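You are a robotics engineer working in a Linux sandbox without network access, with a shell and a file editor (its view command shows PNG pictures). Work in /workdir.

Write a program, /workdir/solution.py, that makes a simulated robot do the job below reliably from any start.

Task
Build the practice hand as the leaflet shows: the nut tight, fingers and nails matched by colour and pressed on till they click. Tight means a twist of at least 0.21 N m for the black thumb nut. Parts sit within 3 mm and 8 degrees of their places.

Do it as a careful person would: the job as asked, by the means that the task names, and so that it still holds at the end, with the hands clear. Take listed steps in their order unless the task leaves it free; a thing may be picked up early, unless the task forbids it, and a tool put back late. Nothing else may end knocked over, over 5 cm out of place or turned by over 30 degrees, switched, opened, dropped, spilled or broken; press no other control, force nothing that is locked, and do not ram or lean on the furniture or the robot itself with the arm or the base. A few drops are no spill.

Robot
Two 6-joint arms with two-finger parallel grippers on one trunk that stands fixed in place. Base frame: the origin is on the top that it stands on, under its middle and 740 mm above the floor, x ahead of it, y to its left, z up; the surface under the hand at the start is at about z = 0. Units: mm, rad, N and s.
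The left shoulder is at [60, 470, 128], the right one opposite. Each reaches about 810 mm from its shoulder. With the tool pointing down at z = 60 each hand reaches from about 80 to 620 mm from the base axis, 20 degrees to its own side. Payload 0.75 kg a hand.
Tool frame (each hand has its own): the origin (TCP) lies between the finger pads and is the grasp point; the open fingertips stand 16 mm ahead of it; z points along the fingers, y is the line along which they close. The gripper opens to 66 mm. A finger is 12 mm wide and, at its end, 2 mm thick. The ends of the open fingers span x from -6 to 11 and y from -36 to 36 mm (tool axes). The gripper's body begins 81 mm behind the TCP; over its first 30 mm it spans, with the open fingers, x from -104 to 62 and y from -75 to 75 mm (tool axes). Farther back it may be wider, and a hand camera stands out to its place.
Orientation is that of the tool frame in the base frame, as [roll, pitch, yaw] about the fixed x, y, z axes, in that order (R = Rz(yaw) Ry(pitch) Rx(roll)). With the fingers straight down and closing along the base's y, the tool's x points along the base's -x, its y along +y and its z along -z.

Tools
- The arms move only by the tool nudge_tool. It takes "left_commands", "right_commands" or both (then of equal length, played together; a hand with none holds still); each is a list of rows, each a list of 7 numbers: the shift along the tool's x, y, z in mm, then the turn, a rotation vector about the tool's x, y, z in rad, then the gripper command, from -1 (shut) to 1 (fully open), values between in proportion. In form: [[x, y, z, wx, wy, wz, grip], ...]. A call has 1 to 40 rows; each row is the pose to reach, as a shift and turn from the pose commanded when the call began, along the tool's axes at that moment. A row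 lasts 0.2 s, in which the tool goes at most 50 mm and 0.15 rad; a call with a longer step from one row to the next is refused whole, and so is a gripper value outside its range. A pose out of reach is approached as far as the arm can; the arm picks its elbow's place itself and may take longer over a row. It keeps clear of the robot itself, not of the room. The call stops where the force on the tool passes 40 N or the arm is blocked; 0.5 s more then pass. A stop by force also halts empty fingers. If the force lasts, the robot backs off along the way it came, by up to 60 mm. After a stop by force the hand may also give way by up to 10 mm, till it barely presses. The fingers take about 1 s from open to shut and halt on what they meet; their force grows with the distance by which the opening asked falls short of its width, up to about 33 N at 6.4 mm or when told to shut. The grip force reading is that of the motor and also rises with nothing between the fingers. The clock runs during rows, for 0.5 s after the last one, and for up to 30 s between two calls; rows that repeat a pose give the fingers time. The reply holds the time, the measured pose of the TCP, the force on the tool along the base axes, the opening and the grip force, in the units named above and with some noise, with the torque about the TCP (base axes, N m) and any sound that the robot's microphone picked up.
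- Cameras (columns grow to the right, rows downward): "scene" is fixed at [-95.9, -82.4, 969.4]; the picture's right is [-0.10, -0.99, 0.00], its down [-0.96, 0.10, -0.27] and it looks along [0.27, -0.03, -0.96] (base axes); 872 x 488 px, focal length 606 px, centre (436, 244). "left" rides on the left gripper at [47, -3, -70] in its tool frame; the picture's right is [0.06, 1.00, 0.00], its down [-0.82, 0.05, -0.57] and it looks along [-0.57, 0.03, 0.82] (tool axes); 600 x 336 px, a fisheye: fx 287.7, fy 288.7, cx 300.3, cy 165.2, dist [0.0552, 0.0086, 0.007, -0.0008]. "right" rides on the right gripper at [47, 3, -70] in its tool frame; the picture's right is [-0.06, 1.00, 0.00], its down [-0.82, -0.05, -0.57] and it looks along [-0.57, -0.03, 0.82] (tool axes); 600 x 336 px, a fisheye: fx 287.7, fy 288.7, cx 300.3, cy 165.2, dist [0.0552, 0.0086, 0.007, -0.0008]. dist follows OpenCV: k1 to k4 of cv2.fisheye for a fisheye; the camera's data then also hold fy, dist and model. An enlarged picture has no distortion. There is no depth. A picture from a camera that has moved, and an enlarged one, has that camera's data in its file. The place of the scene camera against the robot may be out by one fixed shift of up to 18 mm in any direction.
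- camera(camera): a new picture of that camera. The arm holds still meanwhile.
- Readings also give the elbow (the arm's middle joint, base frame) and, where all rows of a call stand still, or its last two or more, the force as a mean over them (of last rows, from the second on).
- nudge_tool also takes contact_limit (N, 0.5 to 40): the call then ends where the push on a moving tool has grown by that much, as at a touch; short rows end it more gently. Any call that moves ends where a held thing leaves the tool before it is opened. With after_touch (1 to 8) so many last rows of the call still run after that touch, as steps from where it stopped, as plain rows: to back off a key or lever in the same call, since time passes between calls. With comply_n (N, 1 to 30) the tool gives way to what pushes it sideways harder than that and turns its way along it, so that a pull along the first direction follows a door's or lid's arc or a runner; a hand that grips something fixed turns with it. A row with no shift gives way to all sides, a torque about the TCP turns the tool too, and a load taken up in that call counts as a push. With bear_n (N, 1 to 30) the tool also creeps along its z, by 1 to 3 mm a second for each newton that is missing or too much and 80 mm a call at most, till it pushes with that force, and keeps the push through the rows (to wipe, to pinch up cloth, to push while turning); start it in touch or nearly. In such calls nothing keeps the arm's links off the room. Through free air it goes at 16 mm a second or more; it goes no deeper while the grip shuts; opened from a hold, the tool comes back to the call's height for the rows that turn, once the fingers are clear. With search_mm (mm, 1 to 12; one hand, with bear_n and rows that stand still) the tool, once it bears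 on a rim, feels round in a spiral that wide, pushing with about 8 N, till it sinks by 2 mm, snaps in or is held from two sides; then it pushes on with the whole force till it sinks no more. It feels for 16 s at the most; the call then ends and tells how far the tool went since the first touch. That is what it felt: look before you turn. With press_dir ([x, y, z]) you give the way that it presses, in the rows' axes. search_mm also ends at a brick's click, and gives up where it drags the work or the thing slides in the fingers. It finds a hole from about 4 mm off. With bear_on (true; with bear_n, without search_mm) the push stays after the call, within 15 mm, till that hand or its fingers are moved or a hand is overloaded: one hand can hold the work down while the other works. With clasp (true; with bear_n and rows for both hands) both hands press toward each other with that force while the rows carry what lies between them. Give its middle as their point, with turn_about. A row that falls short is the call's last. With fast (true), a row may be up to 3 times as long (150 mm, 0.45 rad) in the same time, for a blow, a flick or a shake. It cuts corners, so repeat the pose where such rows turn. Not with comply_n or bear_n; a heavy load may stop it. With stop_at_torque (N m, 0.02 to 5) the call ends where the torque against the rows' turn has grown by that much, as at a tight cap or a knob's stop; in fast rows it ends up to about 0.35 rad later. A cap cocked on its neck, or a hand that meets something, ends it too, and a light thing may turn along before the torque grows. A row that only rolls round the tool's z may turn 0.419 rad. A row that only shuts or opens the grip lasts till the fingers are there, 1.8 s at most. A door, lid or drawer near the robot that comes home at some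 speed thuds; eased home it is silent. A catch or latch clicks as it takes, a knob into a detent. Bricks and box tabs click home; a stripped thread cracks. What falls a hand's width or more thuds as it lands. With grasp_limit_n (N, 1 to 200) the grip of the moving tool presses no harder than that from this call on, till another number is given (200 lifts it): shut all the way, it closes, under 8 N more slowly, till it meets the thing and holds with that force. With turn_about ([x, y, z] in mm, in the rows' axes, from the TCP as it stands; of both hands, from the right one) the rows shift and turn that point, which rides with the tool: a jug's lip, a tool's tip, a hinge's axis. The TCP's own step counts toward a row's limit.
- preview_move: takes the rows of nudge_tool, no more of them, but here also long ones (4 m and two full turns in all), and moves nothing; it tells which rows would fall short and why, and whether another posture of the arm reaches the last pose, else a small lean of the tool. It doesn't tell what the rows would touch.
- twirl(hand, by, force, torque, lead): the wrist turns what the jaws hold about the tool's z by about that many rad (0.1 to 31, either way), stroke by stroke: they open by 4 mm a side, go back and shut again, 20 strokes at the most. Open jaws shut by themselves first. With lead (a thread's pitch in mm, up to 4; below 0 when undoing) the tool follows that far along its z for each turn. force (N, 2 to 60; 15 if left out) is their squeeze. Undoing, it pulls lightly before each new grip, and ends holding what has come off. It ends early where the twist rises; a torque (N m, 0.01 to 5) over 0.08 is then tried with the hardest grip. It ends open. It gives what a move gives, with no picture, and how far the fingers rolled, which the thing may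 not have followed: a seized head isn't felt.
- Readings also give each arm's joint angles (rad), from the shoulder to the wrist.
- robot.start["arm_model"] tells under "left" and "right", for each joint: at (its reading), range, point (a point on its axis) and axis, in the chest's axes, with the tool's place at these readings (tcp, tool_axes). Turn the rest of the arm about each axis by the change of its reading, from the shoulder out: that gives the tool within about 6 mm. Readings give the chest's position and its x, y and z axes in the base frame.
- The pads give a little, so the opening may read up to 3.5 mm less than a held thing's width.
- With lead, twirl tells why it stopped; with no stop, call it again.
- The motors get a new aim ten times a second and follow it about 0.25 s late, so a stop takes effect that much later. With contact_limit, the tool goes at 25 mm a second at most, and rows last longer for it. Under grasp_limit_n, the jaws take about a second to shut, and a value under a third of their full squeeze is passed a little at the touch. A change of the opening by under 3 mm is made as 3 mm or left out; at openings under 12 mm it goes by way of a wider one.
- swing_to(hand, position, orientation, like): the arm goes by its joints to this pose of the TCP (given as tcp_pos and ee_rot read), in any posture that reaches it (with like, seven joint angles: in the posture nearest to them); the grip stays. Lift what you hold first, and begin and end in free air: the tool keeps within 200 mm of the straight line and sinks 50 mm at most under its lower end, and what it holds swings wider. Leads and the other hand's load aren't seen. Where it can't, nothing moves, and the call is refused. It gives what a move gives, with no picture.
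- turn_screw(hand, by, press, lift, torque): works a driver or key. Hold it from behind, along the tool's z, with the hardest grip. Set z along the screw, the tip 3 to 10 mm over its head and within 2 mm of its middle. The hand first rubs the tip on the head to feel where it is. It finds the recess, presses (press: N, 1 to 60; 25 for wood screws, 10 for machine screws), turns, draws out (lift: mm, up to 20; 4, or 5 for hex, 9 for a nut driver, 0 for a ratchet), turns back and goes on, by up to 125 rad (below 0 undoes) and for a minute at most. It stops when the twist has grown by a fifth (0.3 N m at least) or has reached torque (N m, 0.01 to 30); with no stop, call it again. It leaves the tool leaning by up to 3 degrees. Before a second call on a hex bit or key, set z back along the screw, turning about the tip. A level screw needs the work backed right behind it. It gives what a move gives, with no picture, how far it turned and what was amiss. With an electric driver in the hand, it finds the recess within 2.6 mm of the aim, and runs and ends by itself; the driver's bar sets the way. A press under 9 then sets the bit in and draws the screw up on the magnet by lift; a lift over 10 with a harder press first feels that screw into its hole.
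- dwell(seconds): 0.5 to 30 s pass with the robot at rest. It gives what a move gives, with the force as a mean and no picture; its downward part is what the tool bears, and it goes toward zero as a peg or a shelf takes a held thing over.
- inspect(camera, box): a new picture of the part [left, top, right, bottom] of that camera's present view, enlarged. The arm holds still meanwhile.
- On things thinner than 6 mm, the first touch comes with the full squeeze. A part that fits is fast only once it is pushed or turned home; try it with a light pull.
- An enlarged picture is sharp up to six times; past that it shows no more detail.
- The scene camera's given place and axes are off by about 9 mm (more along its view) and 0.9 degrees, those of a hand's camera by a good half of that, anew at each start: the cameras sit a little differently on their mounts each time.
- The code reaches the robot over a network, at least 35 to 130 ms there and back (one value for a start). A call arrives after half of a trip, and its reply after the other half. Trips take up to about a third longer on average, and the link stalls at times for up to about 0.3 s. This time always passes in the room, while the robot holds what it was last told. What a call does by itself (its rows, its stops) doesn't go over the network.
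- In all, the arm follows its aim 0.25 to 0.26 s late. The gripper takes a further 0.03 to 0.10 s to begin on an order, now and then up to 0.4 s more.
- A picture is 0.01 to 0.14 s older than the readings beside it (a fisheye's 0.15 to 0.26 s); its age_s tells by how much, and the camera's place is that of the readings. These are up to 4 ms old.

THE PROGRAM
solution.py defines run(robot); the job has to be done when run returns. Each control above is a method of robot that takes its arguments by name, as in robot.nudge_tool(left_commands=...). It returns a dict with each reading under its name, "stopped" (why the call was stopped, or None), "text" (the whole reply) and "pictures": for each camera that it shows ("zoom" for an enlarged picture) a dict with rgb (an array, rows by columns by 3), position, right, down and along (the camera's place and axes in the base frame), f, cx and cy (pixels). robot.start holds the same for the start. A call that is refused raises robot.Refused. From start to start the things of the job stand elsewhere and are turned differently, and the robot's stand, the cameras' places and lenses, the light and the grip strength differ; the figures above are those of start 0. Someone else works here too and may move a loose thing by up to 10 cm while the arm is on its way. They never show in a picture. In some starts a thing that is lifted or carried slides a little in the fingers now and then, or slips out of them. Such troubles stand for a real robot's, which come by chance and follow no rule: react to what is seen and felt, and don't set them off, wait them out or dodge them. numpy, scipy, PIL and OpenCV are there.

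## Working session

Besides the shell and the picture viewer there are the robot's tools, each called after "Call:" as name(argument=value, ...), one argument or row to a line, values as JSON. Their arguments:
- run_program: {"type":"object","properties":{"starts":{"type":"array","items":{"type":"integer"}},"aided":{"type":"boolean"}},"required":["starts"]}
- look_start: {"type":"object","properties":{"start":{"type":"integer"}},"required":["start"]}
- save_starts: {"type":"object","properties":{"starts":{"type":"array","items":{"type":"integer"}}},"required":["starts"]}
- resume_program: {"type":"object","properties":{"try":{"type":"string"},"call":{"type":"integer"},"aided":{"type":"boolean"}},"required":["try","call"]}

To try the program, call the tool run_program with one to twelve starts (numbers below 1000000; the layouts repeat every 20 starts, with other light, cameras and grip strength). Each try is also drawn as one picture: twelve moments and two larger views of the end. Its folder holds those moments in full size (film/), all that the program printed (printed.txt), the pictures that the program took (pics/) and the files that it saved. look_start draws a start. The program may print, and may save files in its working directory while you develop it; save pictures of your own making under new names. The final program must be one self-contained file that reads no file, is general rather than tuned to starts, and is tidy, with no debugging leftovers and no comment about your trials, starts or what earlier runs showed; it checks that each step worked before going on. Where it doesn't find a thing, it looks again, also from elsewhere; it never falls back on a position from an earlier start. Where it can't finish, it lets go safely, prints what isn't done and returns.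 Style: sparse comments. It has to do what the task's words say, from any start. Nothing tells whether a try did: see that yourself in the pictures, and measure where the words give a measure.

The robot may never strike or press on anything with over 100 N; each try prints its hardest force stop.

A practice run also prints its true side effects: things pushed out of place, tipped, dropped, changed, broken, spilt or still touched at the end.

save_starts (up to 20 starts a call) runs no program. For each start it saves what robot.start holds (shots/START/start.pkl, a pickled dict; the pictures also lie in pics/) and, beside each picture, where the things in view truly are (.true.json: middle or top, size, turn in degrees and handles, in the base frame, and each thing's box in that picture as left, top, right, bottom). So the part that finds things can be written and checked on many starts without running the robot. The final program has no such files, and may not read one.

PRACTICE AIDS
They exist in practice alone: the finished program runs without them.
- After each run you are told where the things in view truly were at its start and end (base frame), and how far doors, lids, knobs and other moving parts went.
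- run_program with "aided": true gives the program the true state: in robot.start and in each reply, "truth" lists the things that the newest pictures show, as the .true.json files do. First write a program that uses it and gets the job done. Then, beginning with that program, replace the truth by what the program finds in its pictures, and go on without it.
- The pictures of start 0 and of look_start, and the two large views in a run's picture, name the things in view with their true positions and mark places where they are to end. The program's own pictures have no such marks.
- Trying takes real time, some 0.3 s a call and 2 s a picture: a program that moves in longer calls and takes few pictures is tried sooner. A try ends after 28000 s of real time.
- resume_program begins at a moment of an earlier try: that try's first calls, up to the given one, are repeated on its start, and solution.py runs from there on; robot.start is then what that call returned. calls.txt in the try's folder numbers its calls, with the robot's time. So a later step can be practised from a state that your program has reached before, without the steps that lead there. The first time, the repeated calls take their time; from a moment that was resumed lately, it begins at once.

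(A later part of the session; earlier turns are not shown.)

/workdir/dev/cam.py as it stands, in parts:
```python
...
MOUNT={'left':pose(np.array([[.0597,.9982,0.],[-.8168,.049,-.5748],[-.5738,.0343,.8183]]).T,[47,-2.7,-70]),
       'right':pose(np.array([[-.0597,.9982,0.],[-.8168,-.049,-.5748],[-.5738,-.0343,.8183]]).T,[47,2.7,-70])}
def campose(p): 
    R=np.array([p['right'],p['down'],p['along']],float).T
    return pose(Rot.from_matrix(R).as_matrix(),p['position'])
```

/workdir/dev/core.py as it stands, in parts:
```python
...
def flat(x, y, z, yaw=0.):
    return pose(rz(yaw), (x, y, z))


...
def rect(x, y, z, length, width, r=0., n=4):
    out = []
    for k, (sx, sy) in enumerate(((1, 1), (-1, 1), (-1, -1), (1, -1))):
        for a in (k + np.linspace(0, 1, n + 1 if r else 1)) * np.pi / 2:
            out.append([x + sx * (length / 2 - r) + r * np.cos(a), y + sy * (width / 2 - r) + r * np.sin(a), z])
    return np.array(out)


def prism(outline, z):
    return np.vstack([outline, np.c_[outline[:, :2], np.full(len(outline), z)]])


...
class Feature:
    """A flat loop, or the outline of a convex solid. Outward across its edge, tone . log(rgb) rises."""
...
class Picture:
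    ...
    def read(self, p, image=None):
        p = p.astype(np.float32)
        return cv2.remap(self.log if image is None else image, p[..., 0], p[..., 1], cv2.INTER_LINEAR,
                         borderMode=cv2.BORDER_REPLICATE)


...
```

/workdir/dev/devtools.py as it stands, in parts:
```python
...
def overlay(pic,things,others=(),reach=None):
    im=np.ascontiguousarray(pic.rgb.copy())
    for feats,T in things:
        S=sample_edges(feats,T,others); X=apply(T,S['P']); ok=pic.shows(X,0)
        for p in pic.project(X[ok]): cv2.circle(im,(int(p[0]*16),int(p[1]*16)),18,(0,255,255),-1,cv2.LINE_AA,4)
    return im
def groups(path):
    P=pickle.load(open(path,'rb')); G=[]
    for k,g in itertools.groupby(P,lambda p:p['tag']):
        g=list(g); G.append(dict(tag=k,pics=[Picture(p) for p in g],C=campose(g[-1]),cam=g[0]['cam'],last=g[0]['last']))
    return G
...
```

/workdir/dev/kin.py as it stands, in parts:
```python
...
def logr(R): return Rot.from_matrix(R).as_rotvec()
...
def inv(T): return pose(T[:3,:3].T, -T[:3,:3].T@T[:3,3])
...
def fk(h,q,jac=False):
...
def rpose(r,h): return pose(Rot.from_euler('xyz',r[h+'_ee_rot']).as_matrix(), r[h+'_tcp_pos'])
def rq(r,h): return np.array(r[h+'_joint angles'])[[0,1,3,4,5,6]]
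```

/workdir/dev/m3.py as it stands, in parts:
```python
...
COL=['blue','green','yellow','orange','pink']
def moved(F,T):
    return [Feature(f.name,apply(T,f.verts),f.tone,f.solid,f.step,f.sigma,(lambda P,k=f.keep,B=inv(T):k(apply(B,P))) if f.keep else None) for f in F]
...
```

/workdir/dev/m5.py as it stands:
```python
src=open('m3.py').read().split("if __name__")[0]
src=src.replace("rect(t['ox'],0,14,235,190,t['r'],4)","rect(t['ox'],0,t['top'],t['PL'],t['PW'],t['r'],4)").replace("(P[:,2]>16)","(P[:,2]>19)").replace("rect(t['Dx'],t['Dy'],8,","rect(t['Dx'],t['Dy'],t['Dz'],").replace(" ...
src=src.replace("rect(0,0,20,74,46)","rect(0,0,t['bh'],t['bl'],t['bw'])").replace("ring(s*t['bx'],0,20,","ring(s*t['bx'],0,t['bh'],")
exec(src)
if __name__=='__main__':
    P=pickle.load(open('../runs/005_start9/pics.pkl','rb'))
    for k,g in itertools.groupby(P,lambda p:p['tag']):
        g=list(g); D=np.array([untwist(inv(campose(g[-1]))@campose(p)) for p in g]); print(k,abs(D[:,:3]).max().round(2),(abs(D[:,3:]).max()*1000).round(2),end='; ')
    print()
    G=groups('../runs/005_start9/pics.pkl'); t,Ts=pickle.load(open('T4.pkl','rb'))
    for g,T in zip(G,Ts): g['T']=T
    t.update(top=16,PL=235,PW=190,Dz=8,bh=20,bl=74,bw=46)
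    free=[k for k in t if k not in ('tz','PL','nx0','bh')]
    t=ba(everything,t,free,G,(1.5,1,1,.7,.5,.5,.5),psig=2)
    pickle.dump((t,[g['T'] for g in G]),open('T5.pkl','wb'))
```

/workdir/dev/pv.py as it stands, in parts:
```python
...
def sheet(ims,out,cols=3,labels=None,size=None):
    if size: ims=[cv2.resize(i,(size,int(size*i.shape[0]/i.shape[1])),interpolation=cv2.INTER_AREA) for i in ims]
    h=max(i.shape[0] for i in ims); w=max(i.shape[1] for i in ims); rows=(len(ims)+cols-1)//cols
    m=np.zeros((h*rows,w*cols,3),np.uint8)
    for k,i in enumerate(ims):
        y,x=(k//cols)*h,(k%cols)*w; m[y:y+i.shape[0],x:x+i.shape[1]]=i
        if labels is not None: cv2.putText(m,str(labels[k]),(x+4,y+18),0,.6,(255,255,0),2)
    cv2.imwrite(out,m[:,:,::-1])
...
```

View /workdir/v/a.png

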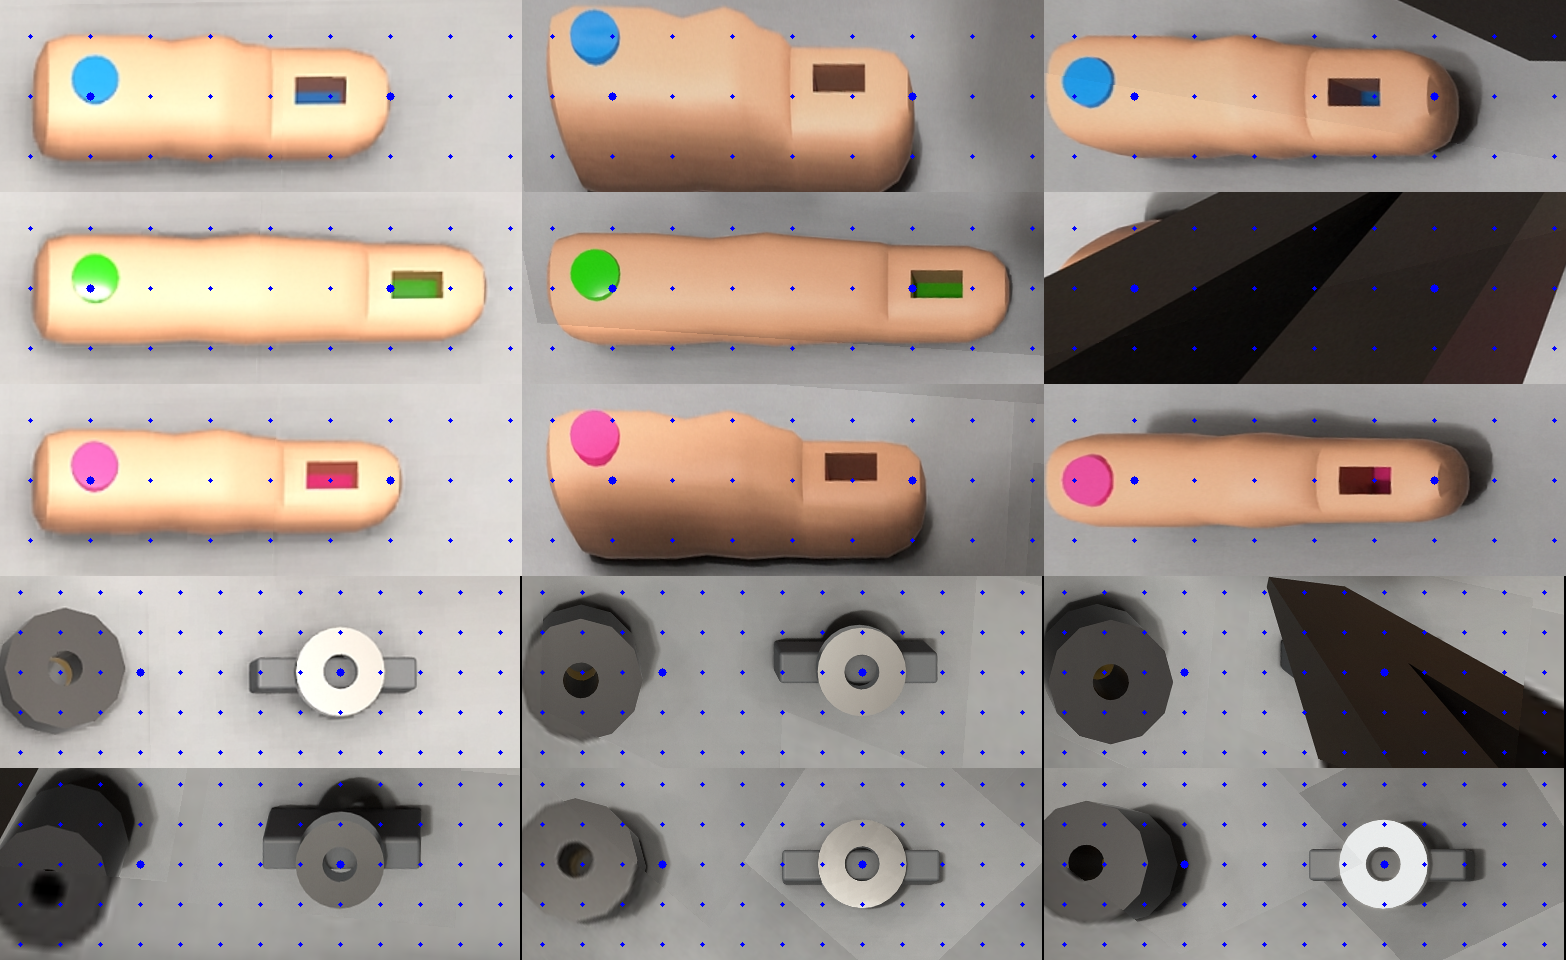

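```bash
cd /workdir/dev; cat > m7.py <<'E'
exec(open("m5.py").read().rsplit("if __name__",1)[0])
G=groups('../runs/005_start9/pics.pkl'); t,Ts=pickle.load(open('T5.pkl','rb'))
for g,T in zip(G,Ts): g['T']=T
SK=(.6,0,-.6); SK=(-.6,0,.6)
def section(x,w,z0,z1,p):
    a=(np.arange(20)+.5)*np.pi/10; f=lambda v:np.sign(v)*abs(v)**p
    return np.c_[np.full(20,x),w/2*f(np.cos(a)),(z0+z1)/2+(z1-z0)/2*f(np.sin(a))]
def body(t,c):
    s,w=t['s'+c],t['w'+c]
    A=np.vstack([section(t['bx0'],w-t['bi'],t['z0']+t['bi']/2,t['z1']-t['bi']/2,t['p']),section(t['bx0']+2.5,w,t['z0'],t['z1'],t['p']),section(s*.5,w*t['k1'],t['z0'],t['z2'],t['p']),section(s-10,w*t['k2'],t['z0'],t['z3'],t['p'])])
    B=np.vstack([section(s-12,w*t['k2'],t['z0'],12.3,t['p']),section(s+4,w*t['k3'],t['z0'],12.3,t['p']),section(s+8.5,w*t['k4'],t['z0']+.7,11.6,t['p']),section(s+t['tip'],w*t['k5'],t['z0']+3.5,9.5,t['p'])])
    return [Feature('body'+c,A,SK,True,1.5,.25,keep=lambda P:P[:,0]<s-12),Feature('tip'+c,B,SK,True,1.5,.25,keep=lambda P:P[:,0]>s-6)]
def fingers(t):
    F=[]
    for c in COL: F+=moved(body(t,c),flat(t['fx'+c],t['fy'+c],8,t['fa'+c]*DEG))
    return F
t.update(wblue=20,wgreen=17.7,wyellow=18,worange=17.5,wpink=16.7,bx0=-9.5,bi=4,z0=.3,z1=16,z2=16,z3=14.5,p=.7,k1=.97,k2=.88,k3=.82,k4=.7,k5=.35,tip=11.5)
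V=[G[i] for i in (0,8,9,10,11,12,13)]
t=ba(fingers,t,['w'+c for c in COL]+'bx0 bi z0 z1 z2 z3 p k1 k2 k3 k4 k5 tip'.split(),V,(2,1.5,1,1,.8,.8),fixcam=True,psig=.5)
def pbody(t):
    def slab(name,xs,keep):
        return Feature(name,np.vstack([section(x,w,z0,z1,t['pp'])+[0,y,0] for x,y,w,z0,z1 in xs]),SK,True,2,.3,keep=keep)
    F=[slab('wrist',[(t['e0'],0,t['w0']-t['ei'],.3+t['ei']/4,22.3-t['ei']/4),(t['e0']-5,0,t['w0'],.3,22.3),(-12,0,t['w1'],.3,22.3)],lambda P:P[:,0]>-3),
       slab('back',[(-10,0,t['w2'],.3,22.3),(-55,t['ya'],t['w3'],.3,t['h3']),(-90,t['yb'],t['w4'],.3,t['h4']),(-98,0,t['w5'],.3,t['h5']),(t['e1'],0,t['w6'],1.3,t['h6'])],lambda P:(P[:,0]<-57)|((P[:,1]<0)&(P[:,0]<-14)))]
    for c in COL:
        F+=moved([Feature('tab',prism(rect(t['tx'],0,t['th'],24,t['tw'],.8,2),.3),SK,True,1.5,.15,keep=lambda P:P[:,0]>0)],flat(t['gx'+c],t['gy'+c],0,t['ga'+c]*DEG))
    return moved(F,flat(t['Px'],t['Py'],8,t['Pa']*DEG))
t.update(e0=23,w0=50.5,ei=8,w1=52,pp=.35,w2=54,w3=77,ya=-1.5,yb=0,w4=83,w5=66,w6=25,h3=22,h4=20,h5=19,h6=17,e1=-105,tx=2,th=4.3,tw=15)
V2=[G[i] for i in (0,14,15,16,17,18)]
t=ba(pbody,t,'e0 w0 ei w1 pp w2 w3 ya yb w4 w5 w6 h3 h4 h5 h6 e1 tx th tw'.split(),V2,(3,2,1.5,1,1,.8,.8),fixcam=True,psig=1)
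pickle.dump(t,open('T7.pkl','wb'))
sheet([overlay(G[i]['pics'][k],[(fingers(t)+pbody(t),G[i]['T'])]) for i,k in ((8,1),(9,3),(11,5),(14,1),(16,1),(17,1))],'../v/a.png',3,size=540)
E
python3 m7.py
```

```text
wblue=18.27(±0.10) wgreen=16.66(±0.10) wyellow=16.71(±0.11) worange=16.28(±0.09) wpink=15.06(±0.08) bx0=-8.61 bi=4.26(±0.20) z0=0.29 z1=17.34(±0.09) z2=16.62(±0.12) z3=14.65(±0.19) p=0.66 k1=1.02 k2=0.95 k3=0.94 k4=0.83 k5=0.43 tip=11.73
bodyblue:422/427,0.17 tipblue:240/243,0.11 bodygreen:504/510,0.15 tipgreen:170/171,0.13 bodyyellow:562/567,0.15 tipyellow:214/221,0.16 bodyorange:586/588,0.16 tiporange:235/236,0.13 bodypink:438/442,0.17 tippink:231/234,0.10
e0=20.77(±0.18) w0=48.34(±0.38) ei=13.23(±0.83) w1=50.50(±0.55) pp=0.12 w2=55.10(±0.40) w3=73.47(±0.90) ya=-2.36(±0.46) yb=-0.31(±0.09) w4=80.52(±0.26) w5=66.97(±0.84) w6=23.61(±0.91) h3=17.86(±0.34) h4=17.20(±0.33) h5=17.13(±0.55) h6=16.82(±0.48) e1=-103.48(±0.14) tx=-0.19 th=3.98 tw=12.57
wrist:146/152,0.26 back:382/397,0.20 tab:735/761,0.15
```

View /workdir/v/a.png

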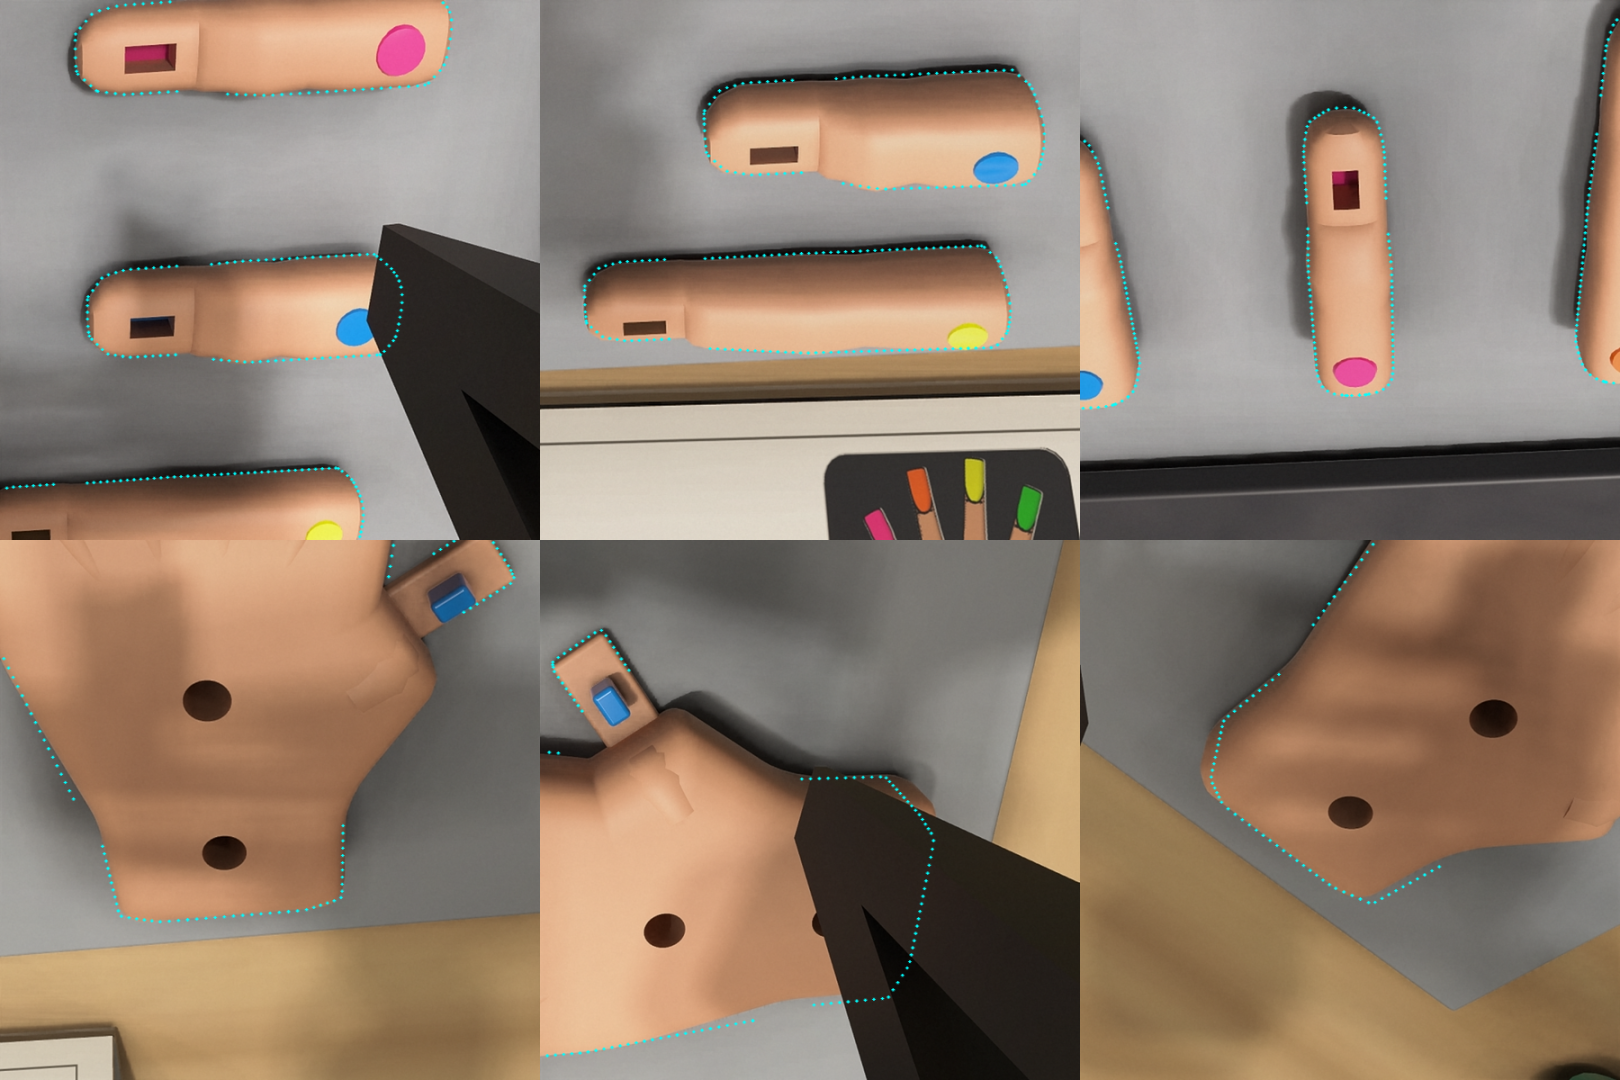

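```bash
cd /workdir/dev; cat > an5.py <<'E'
import pickle
exec(open('kin.py').read()); exec(open('cam.py').read())
np.set_printoptions(precision=2,suppress=True,linewidth=200)
for s in range(0,20,2):
    r=pickle.load(open(f'../shots/{s}/start.pkl','rb'))
    o=[]
    for h in ('left','right'):
        p=r['pictures'][h]; D=inv(MOUNT[h])@inv(rpose(r,h))@campose(p)
        o+=[D[:3,3].round(1),(logr(D[:3,:3])*57.3).round(1),(fk(h,rq(r,h))[:3,3]-r[h+'_tcp_pos']).round(1),p['f']]
    print(s,r['chest position'],*o)
print({k:v for k,v in p.items() if k!='rgb'}); print(r['arm_model']['left']); print(r.keys())
E
python3 an5.py; ls ../runs/007_start9 ../runs/005_start9/pics | head -30; cat ../runs/005_start9/pics/003*.json
```

```text
0 [-0.0, -0.0, 128.0] [-0.  -0.2 -0.7] [-0.  -0.1 -0. ] [ 0.3 -0.3 -0.3] 287.7 [ 0.3 -0.3  0.4] [-0.  0.  0.] [ 0.1 -0.1 -0.1] 287.7
2 [0.0, 0.0, 128.1] [-0.2  0.2 -0.1] [-0.  -0.  -0.1] [ 0.4 -0.7 -0.4] 287.7 [-0.  -0.5  0.1] [ 0.  -0.  -0.1] [0.3 0.  0.1] 287.7
4 [-0.1, -0.0, 128.0] [ 0.2  0.2 -0.3] [ 0. -0.  0.] [ 0.4  0.1 -0.5] 287.7 [-0.5 -0.2  0.6] [ 0. -0.  0.] [ 0.3 -0.4 -0. ] 287.7
6 [-0.2, -0.0, 127.9] [-0.1 -0.2 -0.6] [-0.1 -0.   0. ] [ 0.5 -0.2 -0.4] 287.7 [ 0.4 -1.7  0.5] [-0.1  0.  -0. ] [ 0.5 -0.   0.1] 287.7
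8 [0.1, 0.2, 127.9] [-0.2  0.4 -0.5] [ 0.1  0.1 -0. ] [ 0.3 -0.1 -0. ] 287.7 [-0.4 -0.3  0.2] [ 0. -0. -0.] [ 0.6 -0.1 -0.3] 287.7
10 [-0.1, -0.1, 127.9] [ 0.2 -0.1 -0.4] [-0.  -0.1  0. ] [-0.4 -0.5 -0.5] 287.7 [-0.1 -0.   0.8] [ 0.   0.  -0.1] [ 0.5 -0.2 -0.4] 287.7
12 [-0.1, 0.2, 128.0] [-0.4  0.1 -0.3] [-0. -0.  0.] [ 0.5  0.1 -0. ] 287.7 [-0.1 -0.9  0. ] [-0.  -0.1 -0.1] [ 0.  -0.1 -0.2] 287.7
14 [0.1, 0.0, 128.0] [ 0.  -0.4 -0.8] [-0.1 -0.1 -0. ] [ 0.3  0.1 -0.1] 287.7 [ 0.2 -0.1  0.2] [ 0. -0.  0.] [ 0.4 -0.  -0.3] 287.7
16 [-0.0, 0.0, 127.7] [-0.  -0.  -0.6] [-0. -0. -0.] [ 0.6 -0.4 -0.3] 287.7 [ 0.3 -0.2  0.5] [ 0.  -0.  -0.1] [ 0.3 -0.1 -0.5] 287.7
18 [-0.2, -0.0, 127.9] [ 0.1 -0.2 -0.5] [-0.1 -0.1  0.1] [-0.2 -0.7 -0.9] 287.7 [ 0.1 -0.3  0.2] [-0.1 -0.  -0. ] [-0.1 -0.4 -0. ] 287.7
{'position': array([ 298.1, -465.7,  357.5]), 'right': array([ 0.06,  1.  , -0.  ]), 'down': array([ 0.82, -0.05,  0.57]), 'along': array([ 0.57, -0.04, -0.82]), 'f': 287.7, 'cx': 300.3, 'cy': 165.2, 'fy': 288.7, 'dist': array([ 0.06,  0.01,  0.01, -0.  ]), 'model': 'fisheye', 'age_s': 0.232}
{'at': [1.11911, 0.82519, 0.0, 0.29322, 0.00087, 2.03767, 1.11806], 'range': [[-3.05433, 3.05433], [-1.81514, 1.22173], [0.0, 0.0], [0.03491, 3.10669], [-3.05433, 3.05433], [-1.8326, 2.19911], [-3.05433, 3.05433]], 'point': [[60.0, 470.0, -48.0], [60.0, 470.0, 0.0], [60.0, 470.0, 0.0], [173.8, 235.4, 159.8], [252.4, 73.5, 247.2], [291.6, -7.4, 291.0], [290.9, -6.1, 186.2]], 'axis': [[0.0, 0.0, -1.0], [0.8997, 0.4365, 0.0], [0.0, 0.0, 0.0], [0.8997, 0.4365, 0.0], [-0.3926, 0.8092, -0.4371], [0.8999, 0.4362, -0.0008], [0.007, -0.0127, 0.9999]], 'slides': [False, False, False, False, False, False, False], 'tcp': [290.3, -4.9, 91.2], 'tool_axes': [[-1.0, 0.0007, 0.0062], [0.0007, 0.9999, 0.0127], [-0.0062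, 0.0127, -0.9999]]}
dict_keys(['stopped', 'text', 't', 'left_tcp_pos', 'left_ee_rot', 'left_force', 'left_torque', 'left_width', 'left_grasp_force', 'left_joint angles', 'left_elbow', 'right_tcp_pos', 'right_ee_rot', 'right_force', 'right_torque', 'right_width', 'right_grasp_force', 'right_joint angles', 'right_elbow', 'chest position', 'chest axes', 'pictures', 'arm_model'])
../runs/005_start9/pics:
000_left.json
000_left.png
000_right.json
000_right.png
000_scene.json
000_scene.png
001_zoom.json
001_zoom.png
002_zoom.json
002_zoom.png
003_zoom.json
003_zoom.png
004_zoom.json
004_zoom.png
005_zoom.json
005_zoom.png
006_zoom.json
006_zoom.png
007_zoom.json
007_zoom.png
008_zoom.json
008_zoom.png
009_zoom.json
009_zoom.png
010_zoom.json
010_zoom.png
011_zoom.json
011_zoom.png
012_zoom.json
{"position": [-98.3, -70.5, 1054.1], "right": [0.0376, -0.9993, 0.0], "down": [-0.9502, -0.0358, -0.3097], "along": [0.3095, 0.0117, -0.9508], "f": 4091.4, "cx": 1533.3, "cy": -188.4, "age_s": 0.05}
```

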